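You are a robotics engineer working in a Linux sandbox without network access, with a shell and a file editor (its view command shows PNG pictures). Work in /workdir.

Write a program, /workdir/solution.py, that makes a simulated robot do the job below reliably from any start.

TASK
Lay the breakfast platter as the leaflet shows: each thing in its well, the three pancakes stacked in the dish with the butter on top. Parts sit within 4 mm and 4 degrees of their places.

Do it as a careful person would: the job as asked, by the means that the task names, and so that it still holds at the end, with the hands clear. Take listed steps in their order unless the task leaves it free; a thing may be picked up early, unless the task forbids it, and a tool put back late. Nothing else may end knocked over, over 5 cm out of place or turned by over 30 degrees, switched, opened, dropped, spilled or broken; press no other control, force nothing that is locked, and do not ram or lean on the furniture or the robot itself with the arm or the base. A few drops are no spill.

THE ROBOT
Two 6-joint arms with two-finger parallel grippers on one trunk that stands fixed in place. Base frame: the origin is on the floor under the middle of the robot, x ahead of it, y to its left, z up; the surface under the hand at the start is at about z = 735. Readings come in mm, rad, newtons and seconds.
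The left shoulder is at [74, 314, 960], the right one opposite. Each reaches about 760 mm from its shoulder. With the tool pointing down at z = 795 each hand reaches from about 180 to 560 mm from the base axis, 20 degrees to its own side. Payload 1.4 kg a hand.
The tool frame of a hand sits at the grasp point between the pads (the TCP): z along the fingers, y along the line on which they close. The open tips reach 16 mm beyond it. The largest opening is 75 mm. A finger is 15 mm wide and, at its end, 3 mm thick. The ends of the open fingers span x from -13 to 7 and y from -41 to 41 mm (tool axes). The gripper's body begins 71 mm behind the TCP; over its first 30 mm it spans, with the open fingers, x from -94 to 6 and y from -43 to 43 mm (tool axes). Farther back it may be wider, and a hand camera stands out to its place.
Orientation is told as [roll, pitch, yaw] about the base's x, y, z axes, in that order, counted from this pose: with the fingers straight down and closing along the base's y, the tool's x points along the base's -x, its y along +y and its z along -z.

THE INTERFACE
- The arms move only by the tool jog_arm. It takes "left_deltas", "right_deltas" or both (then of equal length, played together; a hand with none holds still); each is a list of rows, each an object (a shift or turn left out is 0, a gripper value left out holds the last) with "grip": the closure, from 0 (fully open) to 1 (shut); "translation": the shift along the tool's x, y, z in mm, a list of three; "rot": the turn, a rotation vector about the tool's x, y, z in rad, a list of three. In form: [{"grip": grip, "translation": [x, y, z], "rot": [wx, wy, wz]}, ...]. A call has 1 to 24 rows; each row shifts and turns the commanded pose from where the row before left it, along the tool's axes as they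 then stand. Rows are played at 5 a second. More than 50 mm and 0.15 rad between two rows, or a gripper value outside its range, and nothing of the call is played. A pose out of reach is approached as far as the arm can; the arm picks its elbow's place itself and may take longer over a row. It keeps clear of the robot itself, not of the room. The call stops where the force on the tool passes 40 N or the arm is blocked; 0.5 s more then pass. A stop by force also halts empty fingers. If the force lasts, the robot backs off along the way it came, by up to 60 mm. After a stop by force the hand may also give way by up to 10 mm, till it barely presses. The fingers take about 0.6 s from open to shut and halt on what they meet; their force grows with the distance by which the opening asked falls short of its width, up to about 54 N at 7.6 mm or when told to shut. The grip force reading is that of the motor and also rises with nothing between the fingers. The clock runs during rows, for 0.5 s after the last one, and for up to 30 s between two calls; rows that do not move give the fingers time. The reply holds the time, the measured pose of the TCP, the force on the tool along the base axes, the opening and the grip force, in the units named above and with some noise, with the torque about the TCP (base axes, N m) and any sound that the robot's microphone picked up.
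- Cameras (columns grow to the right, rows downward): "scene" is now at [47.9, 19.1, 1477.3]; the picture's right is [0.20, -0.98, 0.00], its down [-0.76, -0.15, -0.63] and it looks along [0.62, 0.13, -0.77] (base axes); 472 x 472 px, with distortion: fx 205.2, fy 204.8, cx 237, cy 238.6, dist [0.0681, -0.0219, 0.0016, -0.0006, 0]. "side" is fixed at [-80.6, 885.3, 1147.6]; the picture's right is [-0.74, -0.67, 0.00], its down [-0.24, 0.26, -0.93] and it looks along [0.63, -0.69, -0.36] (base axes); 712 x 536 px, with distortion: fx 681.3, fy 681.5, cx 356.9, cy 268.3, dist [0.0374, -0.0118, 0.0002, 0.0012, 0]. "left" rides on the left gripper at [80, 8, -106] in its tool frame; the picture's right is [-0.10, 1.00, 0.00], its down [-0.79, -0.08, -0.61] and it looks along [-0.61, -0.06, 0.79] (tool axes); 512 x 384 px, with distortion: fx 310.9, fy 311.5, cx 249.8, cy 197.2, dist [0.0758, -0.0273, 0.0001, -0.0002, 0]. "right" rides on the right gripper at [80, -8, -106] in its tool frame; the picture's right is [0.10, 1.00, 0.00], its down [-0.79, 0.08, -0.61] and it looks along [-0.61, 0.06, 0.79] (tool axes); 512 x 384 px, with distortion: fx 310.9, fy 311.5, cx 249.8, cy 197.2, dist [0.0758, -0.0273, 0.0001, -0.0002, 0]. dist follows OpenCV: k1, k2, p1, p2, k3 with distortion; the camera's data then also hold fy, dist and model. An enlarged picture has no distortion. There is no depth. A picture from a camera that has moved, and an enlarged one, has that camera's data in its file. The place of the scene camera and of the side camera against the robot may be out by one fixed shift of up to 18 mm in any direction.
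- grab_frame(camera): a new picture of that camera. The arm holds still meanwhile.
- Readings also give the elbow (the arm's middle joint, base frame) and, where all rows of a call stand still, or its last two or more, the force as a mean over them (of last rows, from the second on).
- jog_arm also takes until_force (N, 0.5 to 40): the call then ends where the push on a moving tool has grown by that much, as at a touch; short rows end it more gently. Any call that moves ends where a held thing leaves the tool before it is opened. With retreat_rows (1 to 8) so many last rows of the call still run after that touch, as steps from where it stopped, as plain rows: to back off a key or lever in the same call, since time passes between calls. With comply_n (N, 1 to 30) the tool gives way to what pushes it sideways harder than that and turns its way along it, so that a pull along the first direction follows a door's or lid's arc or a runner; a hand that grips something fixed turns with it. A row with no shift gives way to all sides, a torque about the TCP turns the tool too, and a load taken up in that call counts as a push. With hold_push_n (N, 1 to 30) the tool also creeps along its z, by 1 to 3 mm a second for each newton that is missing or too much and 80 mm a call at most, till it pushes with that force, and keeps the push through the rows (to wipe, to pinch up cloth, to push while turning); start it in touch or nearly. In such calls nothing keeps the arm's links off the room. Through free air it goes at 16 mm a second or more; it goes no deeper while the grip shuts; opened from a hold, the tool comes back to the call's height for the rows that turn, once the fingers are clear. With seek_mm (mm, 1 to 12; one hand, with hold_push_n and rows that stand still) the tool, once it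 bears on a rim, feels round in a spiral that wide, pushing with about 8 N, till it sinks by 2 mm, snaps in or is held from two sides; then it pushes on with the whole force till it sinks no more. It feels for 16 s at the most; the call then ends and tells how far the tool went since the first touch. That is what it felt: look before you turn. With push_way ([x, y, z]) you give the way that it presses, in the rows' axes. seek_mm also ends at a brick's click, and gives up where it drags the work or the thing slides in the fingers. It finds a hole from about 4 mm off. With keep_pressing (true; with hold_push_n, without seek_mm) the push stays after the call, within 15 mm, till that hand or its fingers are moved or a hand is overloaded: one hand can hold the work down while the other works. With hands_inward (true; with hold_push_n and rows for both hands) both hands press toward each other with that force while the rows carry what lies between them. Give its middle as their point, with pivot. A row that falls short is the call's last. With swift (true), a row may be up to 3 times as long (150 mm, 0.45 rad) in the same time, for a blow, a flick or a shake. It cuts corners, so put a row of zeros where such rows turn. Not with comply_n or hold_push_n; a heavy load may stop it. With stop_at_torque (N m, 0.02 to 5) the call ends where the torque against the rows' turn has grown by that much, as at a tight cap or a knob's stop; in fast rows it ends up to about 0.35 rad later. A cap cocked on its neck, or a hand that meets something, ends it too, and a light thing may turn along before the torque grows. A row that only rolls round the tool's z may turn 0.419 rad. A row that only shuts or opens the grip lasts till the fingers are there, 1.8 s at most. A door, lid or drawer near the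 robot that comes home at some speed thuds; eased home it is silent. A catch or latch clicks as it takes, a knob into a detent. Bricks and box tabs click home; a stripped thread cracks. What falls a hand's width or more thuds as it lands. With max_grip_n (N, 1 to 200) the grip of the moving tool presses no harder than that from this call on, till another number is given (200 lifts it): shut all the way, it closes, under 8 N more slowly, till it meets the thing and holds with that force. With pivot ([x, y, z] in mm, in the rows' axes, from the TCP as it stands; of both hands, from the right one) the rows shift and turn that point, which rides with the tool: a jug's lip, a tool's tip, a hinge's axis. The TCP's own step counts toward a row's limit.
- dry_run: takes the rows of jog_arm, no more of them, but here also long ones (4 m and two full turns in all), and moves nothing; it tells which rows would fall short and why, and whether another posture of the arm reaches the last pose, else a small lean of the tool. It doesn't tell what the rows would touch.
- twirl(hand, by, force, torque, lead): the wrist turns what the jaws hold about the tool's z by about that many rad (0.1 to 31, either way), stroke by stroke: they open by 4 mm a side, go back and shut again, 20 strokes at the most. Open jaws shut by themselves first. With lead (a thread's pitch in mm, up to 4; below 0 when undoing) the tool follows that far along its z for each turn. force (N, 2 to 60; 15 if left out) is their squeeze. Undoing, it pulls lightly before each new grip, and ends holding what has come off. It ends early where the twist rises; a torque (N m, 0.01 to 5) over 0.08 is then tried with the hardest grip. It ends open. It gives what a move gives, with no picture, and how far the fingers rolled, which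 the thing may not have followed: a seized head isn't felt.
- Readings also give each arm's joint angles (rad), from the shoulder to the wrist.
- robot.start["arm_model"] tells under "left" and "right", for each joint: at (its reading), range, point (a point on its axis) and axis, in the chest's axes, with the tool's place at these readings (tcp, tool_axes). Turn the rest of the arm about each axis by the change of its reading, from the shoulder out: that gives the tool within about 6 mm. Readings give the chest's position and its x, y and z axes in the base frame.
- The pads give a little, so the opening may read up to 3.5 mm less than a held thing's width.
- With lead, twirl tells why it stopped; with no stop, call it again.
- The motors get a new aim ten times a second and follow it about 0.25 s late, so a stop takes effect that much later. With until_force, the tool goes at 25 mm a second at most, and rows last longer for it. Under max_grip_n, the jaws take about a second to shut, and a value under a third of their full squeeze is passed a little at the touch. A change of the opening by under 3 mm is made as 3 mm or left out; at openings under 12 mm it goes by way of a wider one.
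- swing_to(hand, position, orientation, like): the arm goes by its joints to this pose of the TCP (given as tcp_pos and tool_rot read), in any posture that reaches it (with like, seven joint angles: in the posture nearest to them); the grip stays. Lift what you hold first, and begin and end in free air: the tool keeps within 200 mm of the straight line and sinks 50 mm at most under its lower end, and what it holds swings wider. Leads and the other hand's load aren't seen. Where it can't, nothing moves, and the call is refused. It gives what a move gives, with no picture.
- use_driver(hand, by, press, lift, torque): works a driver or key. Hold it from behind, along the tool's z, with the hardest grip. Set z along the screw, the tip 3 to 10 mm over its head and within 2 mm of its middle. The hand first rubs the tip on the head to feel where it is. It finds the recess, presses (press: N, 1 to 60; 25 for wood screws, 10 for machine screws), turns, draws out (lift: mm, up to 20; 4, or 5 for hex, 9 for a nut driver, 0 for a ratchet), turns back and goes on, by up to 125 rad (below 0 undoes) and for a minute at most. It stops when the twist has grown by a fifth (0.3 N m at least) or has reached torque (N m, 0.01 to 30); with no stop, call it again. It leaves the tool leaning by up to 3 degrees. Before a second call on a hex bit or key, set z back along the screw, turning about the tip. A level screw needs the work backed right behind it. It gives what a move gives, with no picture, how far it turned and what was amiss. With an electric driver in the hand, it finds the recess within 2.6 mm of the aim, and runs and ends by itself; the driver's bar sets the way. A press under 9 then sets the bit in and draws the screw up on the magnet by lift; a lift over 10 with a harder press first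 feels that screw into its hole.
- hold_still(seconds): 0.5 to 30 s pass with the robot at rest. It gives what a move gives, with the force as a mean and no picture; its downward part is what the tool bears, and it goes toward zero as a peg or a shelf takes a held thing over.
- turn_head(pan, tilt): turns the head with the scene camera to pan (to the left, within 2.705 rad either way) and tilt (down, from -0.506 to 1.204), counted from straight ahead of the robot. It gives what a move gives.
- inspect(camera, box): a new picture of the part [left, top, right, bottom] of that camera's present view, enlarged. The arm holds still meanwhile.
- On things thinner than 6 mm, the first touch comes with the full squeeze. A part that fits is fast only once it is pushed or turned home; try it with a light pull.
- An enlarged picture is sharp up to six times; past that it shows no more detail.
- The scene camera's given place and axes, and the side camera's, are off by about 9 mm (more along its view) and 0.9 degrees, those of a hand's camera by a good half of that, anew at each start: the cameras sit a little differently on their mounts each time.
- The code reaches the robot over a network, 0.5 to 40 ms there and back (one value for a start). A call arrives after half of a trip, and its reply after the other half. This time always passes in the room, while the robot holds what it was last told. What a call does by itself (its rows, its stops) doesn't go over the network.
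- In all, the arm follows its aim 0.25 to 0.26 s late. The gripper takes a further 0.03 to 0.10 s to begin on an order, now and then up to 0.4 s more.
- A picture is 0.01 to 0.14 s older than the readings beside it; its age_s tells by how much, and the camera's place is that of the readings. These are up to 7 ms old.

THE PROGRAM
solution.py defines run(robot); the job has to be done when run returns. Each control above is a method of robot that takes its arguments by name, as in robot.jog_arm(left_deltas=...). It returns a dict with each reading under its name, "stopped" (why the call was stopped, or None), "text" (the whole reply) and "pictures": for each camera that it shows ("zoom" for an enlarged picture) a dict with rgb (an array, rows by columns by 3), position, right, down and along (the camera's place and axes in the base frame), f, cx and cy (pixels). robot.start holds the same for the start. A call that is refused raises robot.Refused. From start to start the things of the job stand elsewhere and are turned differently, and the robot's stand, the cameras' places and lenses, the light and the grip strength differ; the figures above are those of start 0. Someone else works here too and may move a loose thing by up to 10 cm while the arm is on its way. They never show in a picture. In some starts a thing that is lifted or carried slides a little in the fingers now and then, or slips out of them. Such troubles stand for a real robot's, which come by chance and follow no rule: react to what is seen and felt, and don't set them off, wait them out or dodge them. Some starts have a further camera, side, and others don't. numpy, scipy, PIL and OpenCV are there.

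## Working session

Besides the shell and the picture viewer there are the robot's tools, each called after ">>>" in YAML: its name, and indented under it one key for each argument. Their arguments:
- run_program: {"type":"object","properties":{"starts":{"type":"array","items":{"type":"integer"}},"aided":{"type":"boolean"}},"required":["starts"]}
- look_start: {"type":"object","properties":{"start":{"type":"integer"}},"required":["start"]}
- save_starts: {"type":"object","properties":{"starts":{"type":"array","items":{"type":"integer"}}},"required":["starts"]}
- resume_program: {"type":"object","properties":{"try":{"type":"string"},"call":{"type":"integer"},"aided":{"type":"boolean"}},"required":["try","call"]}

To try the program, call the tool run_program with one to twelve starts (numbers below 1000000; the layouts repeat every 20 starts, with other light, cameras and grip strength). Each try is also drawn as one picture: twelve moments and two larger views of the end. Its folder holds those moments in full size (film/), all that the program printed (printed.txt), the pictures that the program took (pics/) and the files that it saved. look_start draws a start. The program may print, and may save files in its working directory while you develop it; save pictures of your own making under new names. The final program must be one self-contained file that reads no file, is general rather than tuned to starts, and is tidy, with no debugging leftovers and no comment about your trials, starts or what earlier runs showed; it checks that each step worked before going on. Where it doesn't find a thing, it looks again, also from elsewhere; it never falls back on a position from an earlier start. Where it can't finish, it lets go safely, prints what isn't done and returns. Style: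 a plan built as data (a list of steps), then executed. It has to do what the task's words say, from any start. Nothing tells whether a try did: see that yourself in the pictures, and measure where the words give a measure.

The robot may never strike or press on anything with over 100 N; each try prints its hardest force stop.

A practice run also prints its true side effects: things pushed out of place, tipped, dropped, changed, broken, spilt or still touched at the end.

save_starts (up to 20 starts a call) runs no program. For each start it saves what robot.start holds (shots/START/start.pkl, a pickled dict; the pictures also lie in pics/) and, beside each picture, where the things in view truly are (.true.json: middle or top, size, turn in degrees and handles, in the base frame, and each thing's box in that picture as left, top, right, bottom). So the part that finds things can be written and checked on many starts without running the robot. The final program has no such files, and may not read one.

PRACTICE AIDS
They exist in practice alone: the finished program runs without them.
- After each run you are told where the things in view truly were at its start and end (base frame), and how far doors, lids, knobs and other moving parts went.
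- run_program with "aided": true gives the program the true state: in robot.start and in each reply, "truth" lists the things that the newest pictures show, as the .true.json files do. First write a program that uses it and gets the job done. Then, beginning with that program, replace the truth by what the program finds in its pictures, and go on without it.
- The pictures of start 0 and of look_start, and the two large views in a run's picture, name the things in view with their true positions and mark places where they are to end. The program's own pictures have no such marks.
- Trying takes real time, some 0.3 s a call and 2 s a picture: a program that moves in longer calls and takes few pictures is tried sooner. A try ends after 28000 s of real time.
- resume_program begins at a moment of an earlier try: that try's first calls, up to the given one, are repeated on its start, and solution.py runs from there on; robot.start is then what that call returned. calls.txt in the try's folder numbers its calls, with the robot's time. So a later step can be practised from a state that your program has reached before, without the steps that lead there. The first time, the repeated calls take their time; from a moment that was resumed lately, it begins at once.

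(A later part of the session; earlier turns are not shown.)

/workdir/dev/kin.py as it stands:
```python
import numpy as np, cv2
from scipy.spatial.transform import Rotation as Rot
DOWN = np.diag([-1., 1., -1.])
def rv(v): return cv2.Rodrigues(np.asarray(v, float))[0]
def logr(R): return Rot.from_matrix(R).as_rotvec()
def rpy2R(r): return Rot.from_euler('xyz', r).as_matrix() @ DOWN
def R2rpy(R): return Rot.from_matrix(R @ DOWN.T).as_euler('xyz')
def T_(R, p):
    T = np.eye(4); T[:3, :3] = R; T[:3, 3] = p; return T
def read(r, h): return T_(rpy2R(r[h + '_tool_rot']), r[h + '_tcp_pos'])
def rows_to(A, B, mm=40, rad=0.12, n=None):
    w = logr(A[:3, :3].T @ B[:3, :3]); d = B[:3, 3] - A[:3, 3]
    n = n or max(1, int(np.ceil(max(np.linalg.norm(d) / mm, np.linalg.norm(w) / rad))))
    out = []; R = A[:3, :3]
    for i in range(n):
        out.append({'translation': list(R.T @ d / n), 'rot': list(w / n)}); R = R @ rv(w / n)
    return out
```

```bash
cd /workdir; grep -v "^jog_arm" runs/003_start0/printed.txt | head -85
```

```text
  cmd [400. 250. 900.] err [-8.1  1.9  1.8] [-0.27  0.92 -1.72] F [-5.1, 0.5, -0.9] 2.4 None
time: 2.4
left_tcp_pos: [391.9, 251.9, 901.8]
left_tool_rot: [-0.005, 0.016, -0.03]
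left_contact_force: [-5.1, 0.5, -0.9]
left_ft_torque: [0.04, 0.09, -0.09]
left_opening: 75.0
left_finger_force: 0.0
left_joint angles: [0.127, 0.459, 0.0, 1.574, 1.124, 1.564, 0.098]
left_elbow: [196.0, 283.0, 1196.9]
right_tcp_pos: [293.3, -414.5, 947.6]
right_tool_rot: [0.003, 0.022, -0.014]
right_contact_force: [0.7, 0.9, 0.4]
right_ft_torque: [-0.03, 0.0, -0.03]
right_opening: 75.0
right_finger_force: 0.0
right_joint angles: [-0.389, 0.136, 0.0, 1.813, 1.215, 1.576, -0.375]
right_elbow: [112.0, -320.8, 1221.9]
left joints allow a turn about the tool's z of: [2.269, -1.92]
chest position: [-0.1, -0.2, 959.8]
chest axes: [[1.0, 0.0, 0.0], [0.0, 1.0, 0.0], [0.0, 0.0, 1.0]]
head pan, tilt: [0.201, 0.887]
  cmd [400. 250. 900.] err [-7.1  0.3  2.1] [-0.28  0.69 -0.8 ] F [-5.0, 0.2, -1.3] 3.1 None
  cmd [400. 250. 900.] err [-7.   0.3  2.1] [-0.28  0.69 -0.8 ] F [-4.9, 1.3, -0.1] 3.8 None
  cmd [400. 250. 900.] err [-7.   0.3  2.1] [-0.28  0.69 -0.8 ] F [-4.6, 0.2, -1.0] 4.5 None
hold_still [] 0.83
time: 6.0
left_tcp_pos: [393.2, 250.3, 902.2]
left_tool_rot: [-0.005, 0.012, -0.014]
left_contact_force: [-5.4, 0.1, -2.2]
left_mean force: [-5.1, 0.81, -0.95]
left_ft_torque: [-0.03, 0.08, -0.06]
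left_opening: 75.0
left_finger_force: 0.0
left_joint angles: [0.129, 0.459, 0.0, 1.569, 1.124, 1.564, 0.115]
left_elbow: [196.1, 281.9, 1196.8]
right_tcp_pos: [293.3, -414.5, 947.6]
right_tool_rot: [0.003, 0.022, -0.014]
right_contact_force: [-0.1, -0.8, 0.1]
right_mean force: [0.26, -0.11, 0.04]
right_ft_torque: [-0.01, -0.01, 0.01]
right_opening: 75.0
right_finger_force: 0.1
right_joint angles: [-0.389, 0.136, 0.0, 1.813, 1.215, 1.576, -0.375]
right_elbow: [112.0, -320.8, 1221.9]
chest position: [-0.1, -0.2, 959.8]
chest axes: [[1.0, 0.0, 0.0], [0.0, 1.0, 0.0], [0.0, 0.0, 1.0]]
head pan, tilt: [0.201, 0.887]
  cmd [401. 250. 900.] err [-6.1 -0.1  3.3] [-0.28  0.4  -0.8 ] F [-6.0, 0.0, -0.4] 6.7 None
  cmd [402. 250. 900.] err [-6.7  0.1  3. ] [-0.28  0.4  -0.8 ] F [-6.4, 0.8, -1.0] 7.4 None
  cmd [403. 250. 900.] err [-7.3  0.4  2.5] [-0.28  0.4  -0.8 ] F [-5.5, 0.8, -0.1] 8.1 None
  cmd [404. 250. 900.] err [-6.8  0.1  2.5] [-0.28  0.4  -0.8 ] F [-5.6, 0.2, -0.7] 8.8 None
  cmd [403. 250. 900.] err [-5.3 -0.2  2.4] [-0.28  0.29 -0.8 ] F [-4.2, 0.6, -0.2] 9.5 None
  cmd [402. 250. 900.] err [-4.3  0.   2.4] [-0.28  0.29 -0.8 ] F [-2.8, 0.7, -0.1] 10.2 None
  cmd [401. 250. 900.] err [-3.3 -0.1  2.4] [-0.28  0.29 -0.8 ] F [-1.9, 0.5, 0.4] 10.9 None
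  cmd [400. 250. 900.] err [-2.3 -0.1  2.4] [-0.28  0.29 -0.8 ] F [0.0, 0.4, 0.2] 11.6 None
  cmd [399. 250. 900.] err [-1.3 -0.3  2.4] [-0.28  0.29 -0.8 ] F [0.0, 0.0, 0.8] 12.3 None
  cmd [398. 250. 900.] err [-0.1 -1.1  2.5] [-0.29  0.17 -0.8 ] F [2.4, -0.2, 1.2] 13.0 None
  cmd [397. 250. 900.] err [-0.2 -0.4  1.4] [-0.28  0.4  -0.69] F [4.4, -0.2, 1.5] 13.7 None
  cmd [396. 250. 900.] err [-0.3 -0.3  0.7] [-0.28  0.52 -0.69] F [3.2, 0.4, 1.5] 14.4 None
  cmd [396. 251. 900.] err [-0.8 -1.3  0.2] [-0.28  0.69 -0.69] F [4.3, 0.5, 1.0] 15.2 None
  cmd [396. 252. 900.] err [-0.6 -1.4  0. ] [-0.28  0.69 -0.63] F [2.8, -1.0, 1.6] 15.8 None
  cmd [396. 253. 900.] err [-0.6 -2.2 -0.1] [-0.28  0.69 -0.63] F [3.3, -0.8, 1.0] 16.6 None
  cmd [396. 254. 900.] err [-0.6 -2.9 -0.1] [-0.17  0.69 -0.51] F [3.3, -0.1, 0.7] 17.2 None
  cmd [396. 253. 900.] err [-0.6 -1.9 -0.1] [-0.17  0.69 -0.51] F [2.6, -0.7, 0.7] 17.9 None
  cmd [396. 252. 900.] err [-0.7 -1.3 -0.1] [-0.28  0.69 -0.63] F [2.5, 0.4, 1.4] 18.7 None
  cmd [396. 251. 900.] err [-0.9 -0.9 -0.1] [-0.28  0.69 -0.69] F [3.0, -0.3, 0.7] 19.4 None
  cmd [396. 250. 900.] err [-1.  -0.1  0. ] [-0.28  0.69 -0.69] F [2.9, -0.5, 0.0] 20.1 None
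  cmd [396. 249. 900.] err [-1.1  0.4  0. ] [-0.28  0.69 -0.69] F [2.0, -0.2, 1.7] 20.8 None
  cmd [396. 248. 900.] err [-1.2  1.2 -0.1] [-0.23  0.69 -0.63] F [2.7, 0.9, 0.8] 21.5 None
  cmd [396. 247. 900.] err [-1.3  1.9 -0.1] [-0.17  0.69 -0.51] F [2.3, 0.1, 0.3] 22.2 None
  cmd [396. 246. 900.] err [-1.7  2.  -0.2] [-0.17  0.69 -0.51] F [1.1, 1.4, 0.6] 22.9 None
  cmd [396. 246. 899.] err [-1.5  1.9  0.7] [-0.28  0.69 -0.51] F [2.2, 0.2, 1.5] 23.6 None
  cmd [396. 246. 898.] err [-0.5  1.6  1.6] [-0.28  0.52 -0.51] F [3.1, 1.3, 1.4] 24.3 None
  cmd [396. 246. 897.] err [0.  1.1 2.2] [-0.29  0.29 -0.51] F [2.8, 0.5, 1.9] 25.0 None
  cmd [396. 246. 896.] err [-0.3  1.1  1.6] [-0.28  0.4  -0.51] F [2.8, 0.6, 1.2] 25.7 None
  cmd [396. 246. 895.] err [0.2 1.  2.5] [-0.29  0.23 -0.46] F [2.3, -0.3, 0.9] 26.4 None
  cmd [396. 246. 894.] err [0.6 0.9 3.3] [-0.29  0.12 -0.46] F [2.3, -0.1, 1.7] 27.1 None
  cmd [396. 246. 895.] err [0.7 0.9 2.3] [-0.29  0.   -0.52] F [2.3, 0.4, 1.7] 27.8 None
  cmd [396. 246. 896.] err [0.6 0.8 1.3] [-0.29  0.12 -0.52] F [2.5, -0.4, 1.2] 28.5 None
  cmd [396. 246. 897.] err [0.5 0.9 0.3] [-0.29  0.12 -0.52] F [2.5, -0.1, 0.7] 29.2 None
  cmd [396. 246. 898.] err [ 0.5  0.9 -0.7] [-0.29  0.12 -0.52] F [2.7, -0.4, 0.8] 29.9 None
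  cmd [396. 246. 899.] err [ 0.4  0.8 -1.6] [-0.29  0.12 -0.52] F [0.8, 0.7, -0.1] 30.6 None
  cmd [396. 246. 900.] err [ 0.3  0.8 -2.6] [-0.29  0.12 -0.52] F [1.2, -0.1, -0.2] 31.3 None
  cmd [396. 246. 901.] err [ 0.1  0.7 -3.5] [-0.29  0.12 -0.52] F [-0.3, -0.1, -0.5] 32.0 None
```

```bash
cd /workdir/dev; cat > t1.py <<'E'
from kin import *
import pickle
np.set_printoptions(precision=3,suppress=True,linewidth=170)
def fk_model(m,q):
    T=np.eye(4)
    for j in range(7):
        a=np.array(m['axis'][j]); 
        if np.linalg.norm(a)<.5: continue
        a=a/np.linalg.norm(a); p=np.array(m['point'][j]); R=rv(a*(q[j]-m['at'][j]))
        T=T@T_(R,p-R@p)
    return T@T_(np.array(m['tool_axes']).T,m['tcp'])
for s in (0,1,2,3):
  st=pickle.load(open(f'../shots/{s}/start.pkl','rb'))
  for h in('left','right'):
    m=st['arm_model'][h]
    q0=[0,0,0,np.pi/2,0,np.pi/2,0]
    T=np.eye(4); out=[]
    for j in range(7):
        a=np.array(m['axis'][j]); 
        if np.linalg.norm(a)<.5: continue
        a=a/np.linalg.norm(a); p=np.array(m['point'][j]); 
        out.append((T[:3,:3]@p+T[:3,3],T[:3,:3]@a))
        R=rv(a*(q0[j]-m['at'][j]))
        T=T@T_(R,p-R@p)
    print(s,h,[(o[0].round(1).tolist(),o[1].round(3).tolist()) for o in out]); print(fk_model(m,q0)[:3].round(3).tolist(), st['chest position'])
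st=pickle.load(open(f'../shots/0/start.pkl','rb'))
L=pickle.load(open('../runs/003_start0/log.pkl','rb'))
for n,k,r,p in L[::8]+L[-2:]:
    if 'left_tcp_pos' in r:
        T=fk_model(st['arm_model']['left'],r['left_joint angles'])
        print(T[:3,3]+[0,0,960]-r['left_tcp_pos'], logr(T[:3,:3]@read(r,'left')[:3,:3].T))
E
python3 t1.py
```

```text
0 left [([60.0, 300.0, -40.9], [0.0, 0.0, -1.0]), ([80.0, 300.0, 0.0], [-0.0, 1.0, 0.0]), ([80.0, 300.0, 264.0], [-0.0, 1.0, 0.0]), ([325.0, 300.0, 324.0], [-0.0, 1.0, -0.0]), ([399.0, 300.0, 363.5], [0.0, 0.0, 1.0]), ([434.3, 300.0, 323.9], [-1.0, -0.0, 0.0])]
[[-0.0, 0.0, 1.0, 565.325], [-0.0, 1.0, 0.0, 300.082], [-1.0, -0.0, -0.0, 279.95]] [-0.1, -0.2, 959.8]
0 right [([60.0, -300.0, -40.9], [0.0, 0.0, 1.0]), ([80.0, -300.0, 0.0], [-0.0, 1.0, 0.0]), ([80.0, -299.9, 264.0], [-0.0, 1.0, 0.0]), ([325.0, -300.0, 324.0], [-0.0, 1.0, -0.0]), ([399.0, -300.0, 363.5], [0.0, 0.0, -1.0]), ([434.3, -300.0, 324.1], [1.0, 0.0, 0.0])]
[[-0.0, -0.0, 1.0, 565.239], [-0.0, 1.0, 0.0, -299.974], [-1.0, -0.0, 0.0, 280.008]] [-0.1, -0.2, 959.8]
1 left [([60.0, 300.0, -40.9], [0.0, 0.0, -1.0]), ([80.0, 299.9, 0.0], [-0.0, 1.0, 0.0]), ([80.0, 300.0, 264.0], [-0.0, 1.0, -0.0]), ([325.0, 300.0, 324.0], [-0.0, 1.0, -0.0]), ([399.0, 300.1, 363.6], [-0.0, -0.0, 1.0]), ([434.3, 300.0, 324.1], [-1.0, -0.0, -0.0])]
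[[0.0, 0.0, 1.0, 565.31], [0.0, 1.0, 0.0, 299.957], [-1.0, -0.0, 0.0, 280.083]] [0.1, 0.1, 960.0]
1 right [([60.0, -300.0, -40.9], [0.0, 0.0, 1.0]), ([80.0, -300.0, 0.0], [-0.0, 1.0, 0.0]), ([80.0, -300.0, 264.0], [-0.0, 1.0, 0.0]), ([325.0, -299.9, 324.0], [-0.0, 1.0, 0.0]), ([399.0, -300.0, 363.5], [0.0, 0.0, -1.0]), ([434.3, -300.0, 324.0], [1.0, 0.0, 0.0])]
[[0.0, -0.0, 1.0, 565.256], [0.0, 1.0, 0.0, -299.951], [-1.0, 0.0, 0.0, 280.005]] [0.1, 0.1, 960.0]
2 left [([60.0, 300.0, -40.9], [0.0, 0.0, -1.0]), ([80.0, 300.0, 0.0], [0.0, 1.0, 0.0]), ([79.9, 300.0, 264.0], [0.0, 1.0, -0.0]), ([325.0, 300.0, 324.0], [0.0, 1.0, 0.0]), ([399.0, 300.0, 363.4], [0.0, 0.0, 1.0]), ([434.2, 300.0, 324.0], [-1.0, -0.0, -0.0])]
[[0.0, 0.0, 1.0, 565.251], [-0.0, 1.0, 0.0, 300.026], [-1.0, -0.0, 0.0, 279.964]] [-0.1, -0.0, 960.0]
2 right [([60.0, -300.0, -40.9], [0.0, 0.0, 1.0]), ([80.0, -300.0, 0.0], [0.0, 1.0, 0.0]), ([80.0, -300.0, 264.0], [0.0, 1.0, 0.0]), ([324.9, -300.0, 324.0], [0.0, 1.0, 0.0]), ([399.0, -300.0, 363.5], [0.0, -0.0, -1.0]), ([434.2, -300.0, 324.1], [1.0, 0.0, 0.0])]
[[-0.0, -0.0, 1.0, 565.24], [-0.0, 1.0, 0.0, -300.052], [-1.0, -0.0, 0.0, 280.043]] [-0.1, -0.0, 960.0]
3 left [([60.0, 300.0, -40.9], [0.0, 0.0, -1.0]), ([80.0, 300.0, 0.0], [0.0, 1.0, 0.0]), ([80.0, 300.0, 264.0], [0.0, 1.0, -0.0]), ([325.0, 300.0, 324.0], [0.0, 1.0, -0.0]), ([399.0, 300.0, 363.6], [0.0, -0.0, 1.0]), ([434.3, 300.0, 324.0], [-1.0, 0.0, -0.0])]
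[[-0.0, 0.0, 1.0, 565.295], [-0.0, 1.0, -0.0, 299.95], [-1.0, 0.0, 0.0, 280.08]] [-0.0, -0.2, 960.1]
3 right [([60.0, -300.0, -40.9], [0.0, 0.0, 1.0]), ([80.1, -300.0, 0.0], [-0.0, 1.0, 0.0]), ([80.1, -300.0, 264.0], [-0.0, 1.0, 0.0]), ([325.0, -299.9, 324.0], [-0.0, 1.0, 0.0]), ([399.1, -300.0, 363.5], [0.0, -0.0, -1.0]), ([434.4, -300.0, 324.0], [1.0, 0.0, 0.0])]
[[0.0, -0.0, 1.0, 565.375], [-0.0, 1.0, 0.0, -299.913], [-1.0, 0.0, 0.0, 279.971]] [-0.0, -0.2, 960.1]
[ 0.209  0.297 -0.24 ] [-0.     0.     0.001]
[-0.138  0.364 -0.01 ] [ 0.001 -0.001  0.   ]
[-0.065  0.176  0.248] [ 0.001  0.001 -0.002]
[-0.355  0.019 -0.143] [0.002 0.001 0.   ]
[-0.636  0.613 -0.184] [0.001 0.001 0.002]
[-0.153  0.078 -0.208] [0.001 0.001 0.   ]
[0.356 0.58  0.102] [ 0. -0.  0.]
[-0.267  0.341 -0.168] [ 0. -0. -0.]
```

```bash
cd /workdir; cat >> dev/kin.py <<'E'
SIDE = {'left': 1., 'right': -1.}
LIM = np.array([[-2.583, 3.019], [-1.536, 2.059], [0.035, 3.054], [-1.536, 1.536], [0.035, 3.107], [-2.059, 2.059]])
TOOL0 = np.array([[0., 0, 1], [0, 1, 0], [-1, 0, 0]])
def Rx(a): c, s = np.cos(a), np.sin(a); return np.array([[1, 0, 0], [0, c, -s], [0, s, c]])
def Ry(a): c, s = np.cos(a), np.sin(a); return np.array([[c, 0, s], [0, 1, 0], [-s, 0, c]])
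def Rz(a): c, s = np.cos(a), np.sin(a); return np.array([[c, -s, 0], [s, c, 0], [0, 0, 1]])
def chain(h, q):
    s = SIDE[h]; P = [np.array([60., 300 * s, 960])]; A = [np.array([0, 0, -s])]
    R = Rz(-s * q[0]); Rs = [R]
    for off, turn, ax in (((20, 0, 0), Ry(q[1]), (0, 1, 0)), ((0, 0, 264), Ry(q[2] - np.pi / 2), (0, 1, 0)), ((245, 0, 60), Ry(q[3]), (0, 1, 0)),
                          ((74, 0, 0), Rz(s * (q[4] - np.pi / 2)), (0, 0, s)), ((0, 0, 0), Rx(-s * q[5]), (-s, 0, 0))):
        P.append(P[-1] + R @ off); A.append(R @ ax); R = R @ turn; Rs.append(R)
    R = R @ TOOL0
    return T_(R, P[-1] + R @ (44, 0, 166.3)), np.array(P), np.array(A), Rs
def fk(h, q): return chain(h, q)[0]
def ik(h, T):
    s = SIDE[h]; T = np.asarray(T); R = T[..., :3, :3]
    w = T[..., :3, 3] - R @ np.array([44, 0, 166.3]) - (60, 300 * s, 960)
    az = np.arctan2(w[..., 1], w[..., 0]); c, sn = np.cos(az), np.sin(az)
    rad = c[..., None] * R[..., 0, :] + sn[..., None] * R[..., 1, :]
    lat = -sn[..., None] * R[..., 0, :] + c[..., None] * R[..., 1, :]
    be = np.arcsin(np.clip(lat[..., 2], -1, 1)); ph = np.arctan2(-R[..., 2, 2], rad[..., 2])
    ph = (ph + np.pi / 2) % (2 * np.pi) - np.pi / 2
    ga = np.arctan2(lat[..., 0], lat[..., 1])
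    u = np.hypot(w[..., 0], w[..., 1]) - 20 - 74 * np.cos(ph); v = w[..., 2] + 74 * np.sin(ph)
    d = np.hypot(u, v); L1, L2 = 264, np.hypot(245, 60)
    a2 = np.arctan2(u, v) - np.arccos(np.clip((L1 ** 2 + d ** 2 - L2 ** 2) / (2 * L1 * d), -1, 1))
    a3 = np.arccos(np.clip((d ** 2 - L1 ** 2 - L2 ** 2) / (2 * L1 * L2), -1, 1)) + np.arctan2(60, 245)
    q = np.stack([-s * az, a2, a3, ph - a2 - a3 + np.pi / 2, s * be + np.pi / 2, -s * ga], -1)
    return q, L1 + L2 - d
def joints(r, h): return np.delete(np.array(r[h + '_joint angles']), 2)
E
cd dev; python3 -c "
from kin import *
rng=np.random.default_rng(0)
for h in SIDE:
  for i in range(3):
    q=rng.uniform([-1,0,.6,-1,.5,-2],[1,1,2.5,1.4,2.5,2]); print(np.abs(ik(h,fk(h,q))[0]-q).max())
import pickle
L=pickle.load(open('../runs/003_start0/log.pkl','rb'))
r=L[-1][2]
for h in SIDE: print(ik(h,read(r,h))[0].round(3),joints(r,h))
"
cat > exp2.py <<'E'
import pickle, time
LOG = []
def run(robot):
    C = {h: read(robot.start, h) for h in SIDE}
    plat = [t for t in robot.start['truth'] if t['name'] == 'breakfast platter'][0]['centre']
    def call(name, **k):
        r = getattr(robot, name)(**k)
        LOG.append(dict(name=name, k=k, r={a: b for a, b in r.items() if a not in ('pictures', 'text', 'truth')}, C={h: C[h].copy() for h in C}, pics=r.get('pictures')))
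        return r
    def goq(h, q1, extra=3):
        q0 = ik(h, C[h])[0]
        n = 1
        while True:
            Ts = [C[h]] + [fk(h, q0 + (q1 - q0) * (i + 1) / n) for i in range(n)]
            if all(len(rows_to(a, b, 40, .12)) == 1 for a, b in zip(Ts, Ts[1:])): break
            n += 1
        rows = [rows_to(a, b, n=1)[0] for a, b in zip(Ts, Ts[1:])] + [{}] * extra
        C[h] = Ts[-1]
        for i in range(0, len(rows), 24):
            r = call('jog_arm', **{h + '_deltas': rows[i:i + 24]})
            if r['stopped']: print('STOP', r['text'])
        print(h, 'dq', (joints(r, h) - q1).round(3), r[h + '_contact_force'])
        return r
    park = {h: ik(h, T_(Rz(SIDE[h] * .9) @ DOWN, [220, SIDE[h] * 540, 980]))[0] for h in SIDE}
    for h in SIDE: goq(h, park[h])
    r = call('turn_head', pan=0, tilt=1.1)
    p = call('grab_frame', camera='scene')['pictures']['scene']
    def px(p, X):
        d = np.array(X) - p['position']; z = d @ p['along']
        return np.array([p['cx'] + p['f'] * (d @ p['right']) / z, p['cy'] + p['f'] * (d @ p['down']) / z])
    def zoom(X, w):
        u = px(p, X); call('inspect', camera='scene', box=[int(u[0] - w), int(u[1] - w), int(u[0] + w), int(u[1] + w)])
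    zoom(plat, 62)
    for dy in (-100, 100): zoom(np.array(plat) + (0, dy, 0), 39)
    for dy in (-330, 330): zoom(np.array(plat) + (0, dy, 0), 62)
    rng = np.random.default_rng(1)
    for h in SIDE:
        k = 0
        while k < 30:
            pos = np.array([rng.uniform(250, 560), rng.uniform(-200, 300) * SIDE[h], rng.uniform(860, 960)])
            az = np.arctan2(pos[1] - 300 * SIDE[h], pos[0] - 60)
            R = Rz(az) @ rv([rng.uniform(-.6, .6), rng.uniform(-.6, .6), 0]) @ Rz(rng.uniform(-1.9, 1.9)) @ DOWN
            T = T_(R, pos); q, m = ik(h, T)
            if m < 10 or (q < LIM[:, 0] + .1).any() or (q > LIM[:, 1] - .1).any(): continue
            cam = pos + R @ (80, 8 * SIDE[h], -106); ray = R @ np.array([-.3, 0, .95])
            hit = cam + ray * (750 - cam[2]) / ray[2]
            pts = np.array([pos, cam, pos + R @ (-94, 43, -71), pos + R @ (-94, -43, -71)])
            if ray[2] > -.6 or np.abs(hit - plat)[0] > 70 or np.abs(hit - plat)[1] > 120 or pts[:, 2].min() < 860 or pts[:, 0].max() > plat[0] + 140: continue
            goq(h, q); call('grab_frame', camera=h); k += 1
            if k <= 3: zoom(pos + R @ (0, 0, -70), 45)
        goq(h, park[h])
    pickle.dump(LOG, open('log.pkl', 'wb'))
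E
cat kin.py exp2.py > ../solution.py
```

```text
6.283185307179587
4.440892098500626e-16
4.440892098500626e-16
2.220446049250313e-15
4.440892098500626e-16
1.2212453270876722e-15
[0.307 0.312 1.883 0.64  1.778 0.553] [0.307 0.311 1.885 0.639 1.778 0.552]
[-0.391  0.135  1.814  1.214  1.576 -0.376] [-0.389  0.136  1.813  1.215  1.576 -0.375]
```

>>> run_program:
  starts: [14]
  aided: true

```text
start 14: the program ran to its end; ended at 238 s after 147 calls; force stops 0; side effects: none; picture: runs/004_start14/film.png
truly, at the start (base frame, mm): breakfast platter middle [365.0, 25.0, 742.0], turned -90.0 degrees; blue pancake dish middle [459.0, 418.0, 756.0], turned -29.0 degrees; mini pancake middle [307.0, 429.0, 755.0], turned -90.0 degrees; mini pancake middle [252.0, 318.0, 755.0], turned 63.0 degrees; mini pancake middle [196.0, 431.0, 755.0], turned 103.0 degrees; butter cube middle [200.0, 250.0, 750.0], turned -172.0 degrees; white egg cup middle [377.0, 270.0, 762.0], turned -90.0 degrees; boiled egg middle [537.0, 235.0, 755.0], turned 110.0 degrees; blue coffee cup middle [466.0, -245.0, 772.0], turned -122.0 degrees; corked syrup cruet middle [342.0, -417.0, 788.0], turned 111.0 degrees; white jam pot middle [463.0, -424.0, 763.0], turned -157.0 degrees; jam pot lid middle [244.0, -415.0, 756.0], turned -1.0 degrees; rolled red napkin middle [319.0, -211.0, 759.0], turned 89.0 degrees; dessert fork middle [320.0, -281.0, 751.0], turned -88.0 degrees; egg spoon middle [287.0, -330.0, 751.0], turned -94.0 degrees; green prep board middle [345.0, 355.0, 746.0], turned -90.0 degrees
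truly, at the end (base frame, mm): breakfast platter middle [365.0, 25.0, 742.0], turned -90.0 degrees; blue pancake dish middle [459.0, 418.0, 756.0], turned -29.0 degrees; mini pancake middle [307.0, 429.0, 755.0], turned -90.0 degrees; mini pancake middle [252.0, 318.0, 755.0], turned 63.0 degrees; mini pancake middle [196.0, 431.0, 755.0], turned 103.0 degrees; butter cube middle [200.0, 250.0, 750.0], turned -172.0 degrees; white egg cup middle [377.0, 270.0, 762.0], turned -90.0 degrees; boiled egg middle [537.0, 235.0, 755.0], turned 110.0 degrees; blue coffee cup middle [466.0, -245.0, 772.0], turned -122.0 degrees; corked syrup cruet middle [342.0, -417.0, 788.0], turned 111.0 degrees; white jam pot middle [463.0, -424.0, 763.0], turned -157.0 degrees; jam pot lid middle [244.0, -415.0, 756.0], turned -1.0 degrees; rolled red napkin middle [319.0, -211.0, 759.0], turned 89.0 degrees; dessert fork middle [320.0, -281.0, 751.0], turned -88.0 degrees; egg spoon middle [287.0, -330.0, 751.0], turned -94.0 degrees; green prep board middle [345.0, 355.0, 746.0], turned -90.0 degrees
-0.019  0.014] [3.4, -4.8, -0.9]
left dq [ 0.008  0.03  -0.022  0.018  0.017 -0.014] [3.0, -2.7, 0.2]
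left dq [-0.007 -0.015  0.016 -0.01  -0.013  0.016] [-4.1, 3.8, -2.6]
left dq [ 0.01   0.025 -0.018  0.017  0.017 -0.01 ] [4.1, -0.3, -0.8]
left dq [ 0.007 -0.021  0.021 -0.008 -0.011  0.018] [-2.4, -3.7, -2.2]
right dq [-0.003 -0.016 -0.005  0.011 -0.011  0.017] [-0.4, -0.5, 1.2]
right dq [-0.003 -0.023  0.021 -0.016 -0.023  0.014] [-1.8, -7.8, -1.0]
right dq [ 0.008  0.026 -0.013  0.013  0.009 -0.015] [5.1, 4.9, 2.3]
right dq [-0.006 -0.026  0.023  0.01   0.018 -0.015] [-4.0, -5.8, -1.3]
right dq [-0.01   0.025 -0.015  0.018 -0.018 -0.017] [4.6, 3.1, 0.5]
right dq [ 0.006 -0.026  0.027 -0.018  0.012  0.015] [-8.2, -7.0, -1.9]
right dq [ 0.009  0.018 -0.009  0.016  0.02  -0.011] [3.2, 3.1, 0.2]
right dq [-0.004 -0.016  0.019 -0.015 -0.015  0.015] [-0.1, -4.3, 0.4]
right dq [ 0.004 -0.017  0.019 -0.012  0.014 -0.016] [-2.4, -4.3, -0.5]
right dq [ 0.008  0.012  0.023 -0.022  0.015  0.021] [-0.2, 0.2, -2.9]
right dq [ 0.008 -0.028  0.028 -0.023 -0.014 -0.018] [-5.7, -4.1, -2.4]
right dq [-0.011  0.023 -0.01   0.013  0.012  0.013] [3.4, 2.8, 0.7]
right dq [-0.006 -0.021  0.018  0.006 -0.012 -0.012] [-1.2, -3.7, 0.2]
right dq [-0.     0.031 -0.011  0.013 -0.015 -0.015] [3.4, 5.4, -1.3]
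right dq [ 0.001 -0.026  0.018 -0.015  0.014  0.012] [-7.5, -4.7, -0.6]
right dq [-0.008  0.031 -0.016  0.015  0.016  0.017] [5.7, 4.0, 1.8]
right dq [-0.008 -0.029  0.031 -0.024 -0.019 -0.017] [-2.6, -7.2, -2.5]
right dq [-0.001  0.029 -0.016  0.018  0.015  0.003] [5.2, 4.4, 0.6]
right dq [-0.009  0.027 -0.016 -0.013  0.011  0.017] [4.3, 3.5, 0.3]
right dq [ 0.006  0.018 -0.015  0.019  0.013 -0.016] [3.7, 2.1, 1.4]
right dq [-0.006 -0.021  0.021 -0.017 -0.017 -0.014] [-2.4, -5.7, 0.1]
right dq [ 0.006 -0.03   0.029 -0.022  0.009  0.013] [-7.7, -6.6, -2.2]
right dq [ 0.006  0.026 -0.014  0.015  0.017  0.013] [3.0, 3.8, 0.1]
right dq [ 0.005  0.015 -0.008 -0.017 -0.009 -0.014] [2.8, 1.8, 0.4]
right dq [-0.    -0.025  0.028  0.012 -0.01  -0.013] [-2.8, -5.3, -1.8]
right dq [ 0.006 -0.025  0.023 -0.018  0.01   0.014] [-6.0, -5.7, -2.0]
right dq [-0.011  0.034 -0.019 -0.009 -0.016 -0.016] [3.8, 5.1, 0.1]
right dq [-0.005  0.024 -0.013  0.017 -0.013  0.018] [2.5, 4.5, 1.6]
right dq [ 0.006 -0.021  0.009 -0.016  0.016  0.016] [-2.8, -1.1, -0.1]
right dq [ 0.001 -0.028  0.026 -0.019 -0.015 -0.012] [-3.0, -6.8, -0.8]
right dq [ 0.003  0.02  -0.014 -0.015  0.01  -0.012] [3.4, -3.7, 1.9]
```

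```bash
cd /workdir/dev; cat > vis.py <<'E'
import cv2,numpy as np
def sheet(ims,cols,name,w=None,labels=None):
    out=[]
    for i,im in enumerate(ims):
        im=np.ascontiguousarray(im)
        if w: im=cv2.resize(im,(w,int(im.shape[0]*w/im.shape[1])),interpolation=cv2.INTER_AREA if w<im.shape[1] else cv2.INTER_CUBIC)
        if labels is not None: cv2.putText(im,str(labels[i]),(4,16),0,.5,(255,255,0),1,cv2.LINE_AA)
        out.append(im)
    H=max(i.shape[0] for i in out); W=max(i.shape[1] for i in out)
    rows=-(-len(out)//cols); S=np.zeros((rows*H,cols*W,3),np.uint8)
    for i,im in enumerate(out): S[i//cols*H:i//cols*H+im.shape[0],i%cols*W:i%cols*W+im.shape[1]]=im
    cv2.imwrite('/workdir/pics/'+name+'.png',S[...,::-1])
E
python3 -c "
import pickle
from vis import *
L=pickle.load(open('../runs/004_start14/log.pkl','rb'))
Z=[l['pics']['zoom']['rgb'] for l in L if l['name']=='inspect']
sheet(Z[:3]+Z[5:11],3,'a')
H=[l['pics'][l['k']['camera']]['rgb'] for l in L if l['name']=='grab_frame' and l['k']['camera']!='scene']
sheet(H[:3]+H[30:33],3,'b')
"
```

```text
(no output)
```

View /workdir/pics/a.png

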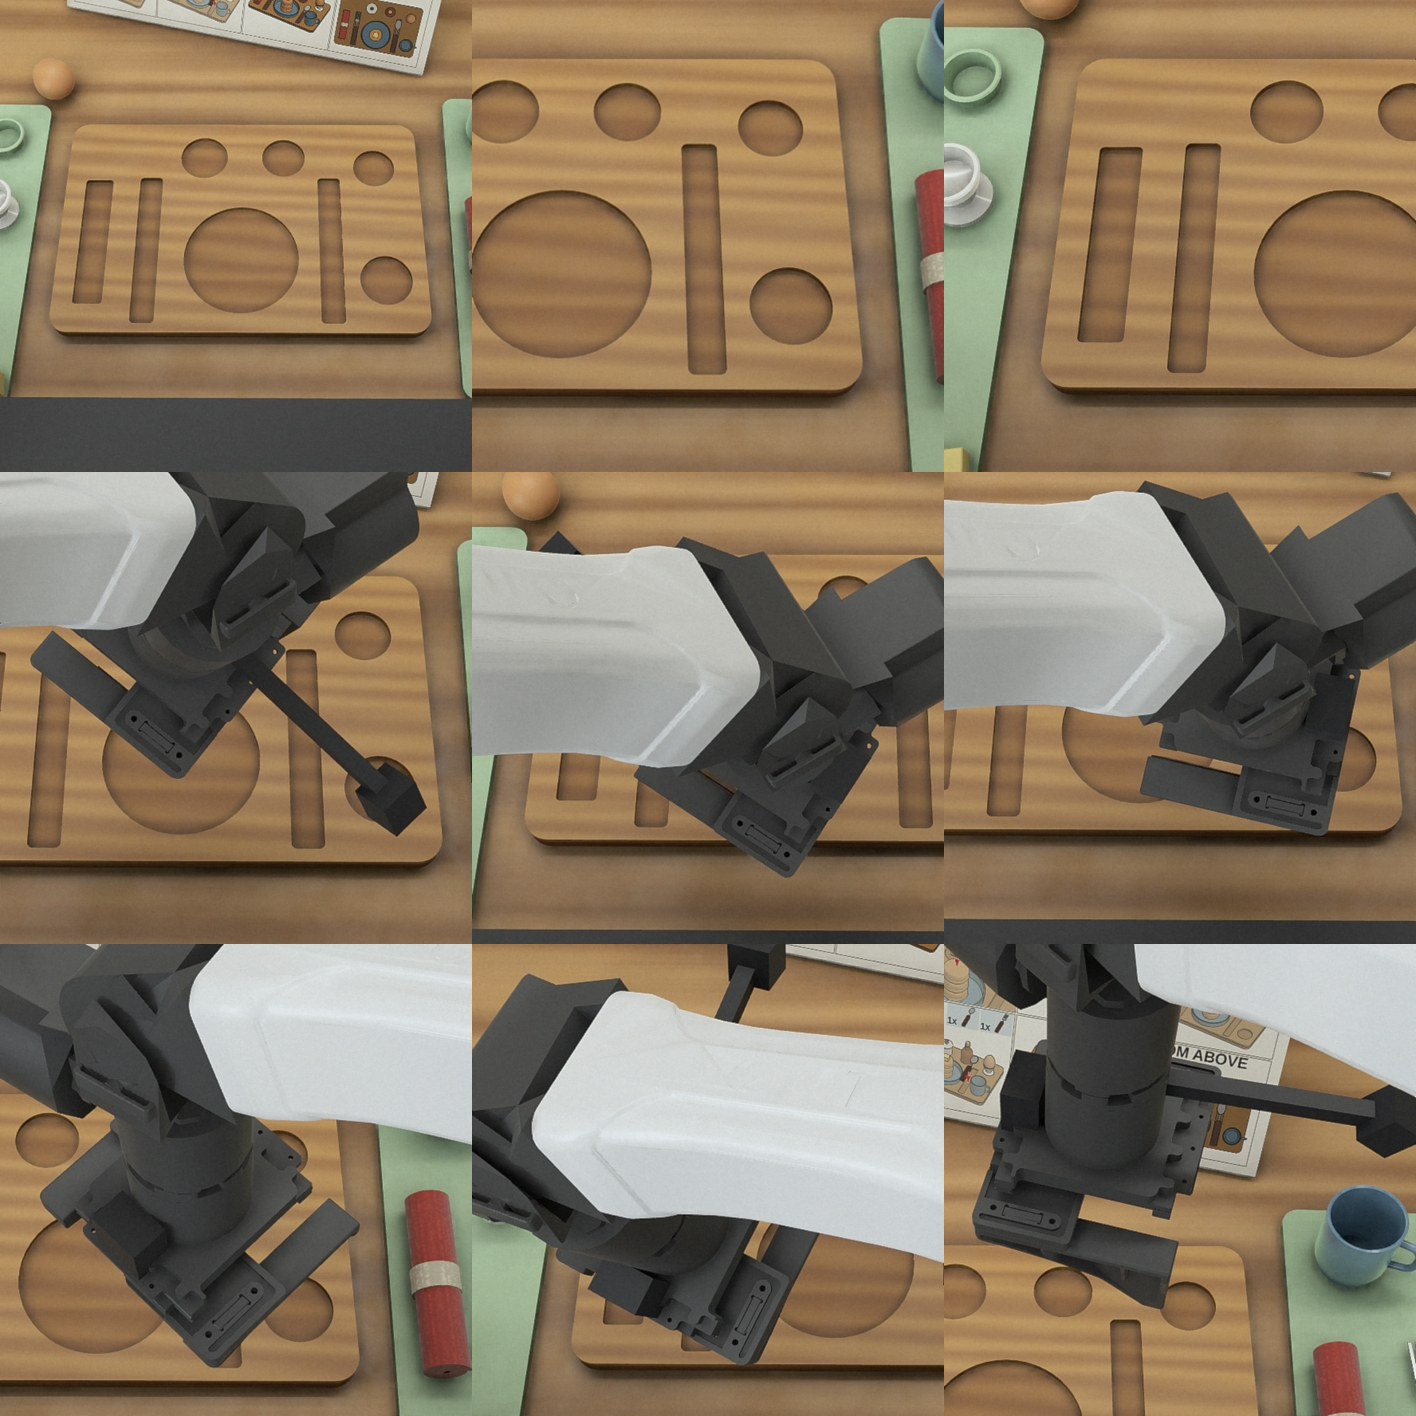

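View /workdir/pics/b.png

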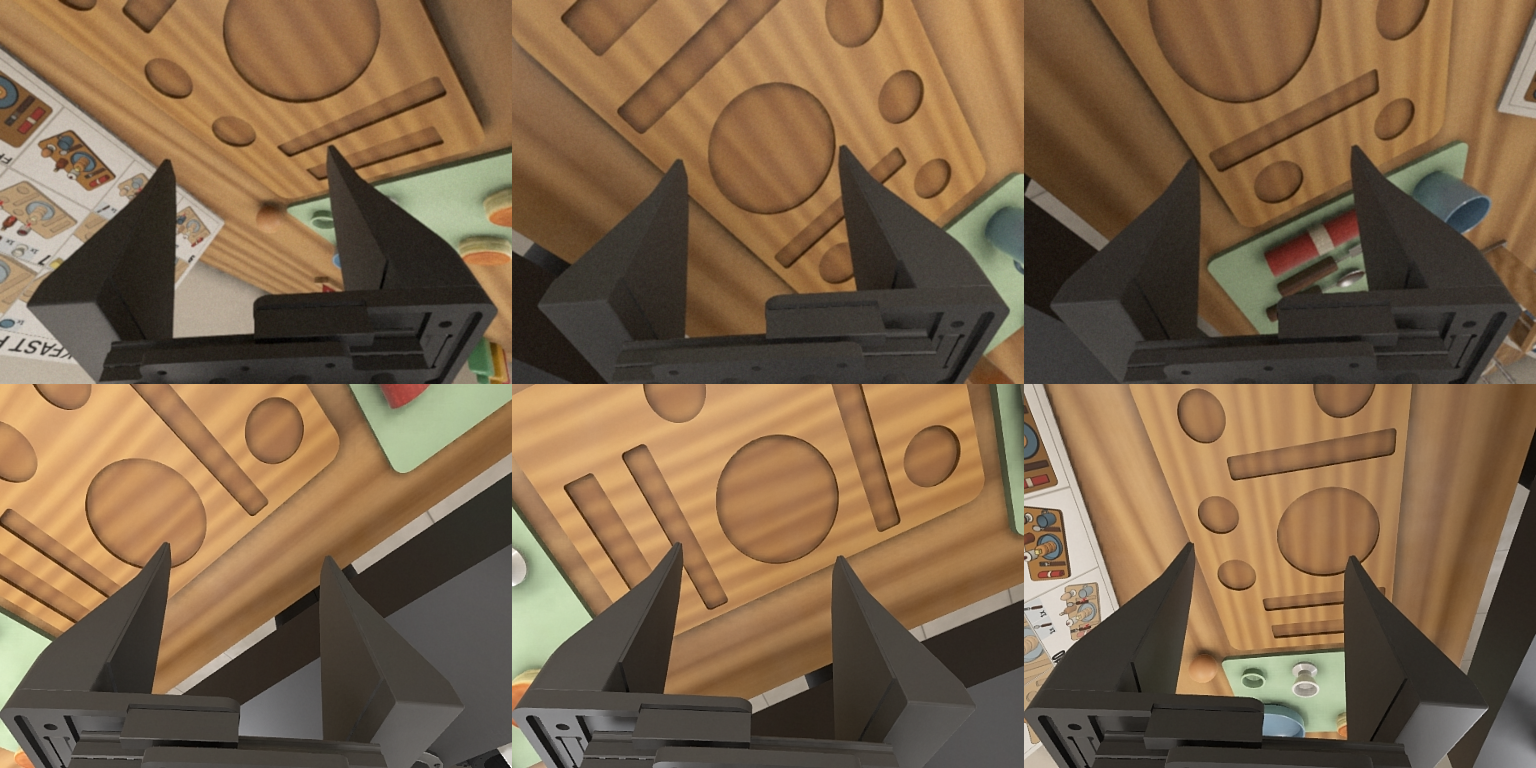

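```bash
cd /workdir/dev; cat > cam.py <<'E'
from kin import *
class View:
    def __init__(s, p):
        s.rgb = p['rgb']; s.f = p['f']; s.fy = p.get('fy', p['f']); s.c = np.array([p['cx'], p['cy']], float)
        s.dist = np.array(p['dist'], float) if 'dist' in p else None
        R = np.stack([p['right'], p['down'], p['along']], 1); u, _, vt = np.linalg.svd(R)
        s.T = T_(u @ vt, p['position']); s.T0 = s.T.copy()
        s.h, s.w = s.rgb.shape[:2]
    def proj(s, X, T=None):
        T = s.T if T is None else T
        d = (X - T[:3, 3]) @ T[:3, :3]; x = d[..., :2] / np.maximum(d[..., 2:], 1e-3)
        if s.dist is not None:
            k1, k2, p1, p2 = s.dist[:4]; x = np.clip(x, -1.6, 1.6); a, b = x[..., 0], x[..., 1]; r2 = np.minimum(a * a + b * b, 2.5); g = 1 + k1 * r2 + k2 * r2 * r2
            x = np.stack([a * g + 2 * p1 * a * b + p2 * (r2 + 2 * a * a), b * g + p1 * (r2 + 2 * b * b) + 2 * p2 * a * b], -1)
        return x * (s.f, s.fy) + s.c
    def rays(s, uv):
        x = (np.asarray(uv, float) - s.c) / (s.f, s.fy)
        if s.dist is not None:
            x = cv2.undistortPoints(x.reshape(-1, 1, 2), np.eye(3), s.dist).reshape(x.shape)
        return np.concatenate([x, np.ones(x.shape[:-1] + (1,))], -1) @ s.T[:3, :3].T
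    def onplane(s, uv, z):
        d = s.rays(uv); return s.T[:3, 3] + d * ((z - s.T[2, 3]) / d[..., 2:])
def sample(im, uv):
    uv = uv.astype(np.float32); sh = uv.shape[:-1]; uv = uv.reshape(sh[0], -1, 2)
    return cv2.remap(im, uv[..., 0], uv[..., 1], cv2.INTER_LINEAR, borderMode=cv2.BORDER_REPLICATE).reshape(sh + im.shape[2:])
E
python3 -c "
import pickle
from vis import *
from cam import *
L=pickle.load(open('../runs/004_start14/log.pkl','rb'))
Z=[View(l['pics']['zoom']) for l in L if l['name']=='inspect']
v=Z[0]
k=3.5
X,Y=np.meshgrid(np.arange(135,-135,-1/k),np.arange(200,-200,-1/k),indexing='ij')
im=sample(v.rgb,v.proj(np.stack([X+365,Y+25,0*X+750],-1)))
for g in range(-200,200,20):
    cv2.line(im,(int((200-g)*k),0),(int((200-g)*k),8),(255,255,255)); cv2.putText(im,str(g),(int((200-g)*k)-10,20),0,.35,(255,255,255))
    cv2.line(im,(0,int((135-g)*k)),(8,int((135-g)*k)),(255,255,255)); cv2.putText(im,str(g),(10,int((135-g)*k)+3),0,.35,(255,255,255))
sheet([im],1,'a')
"
```

```text
(no output)
```

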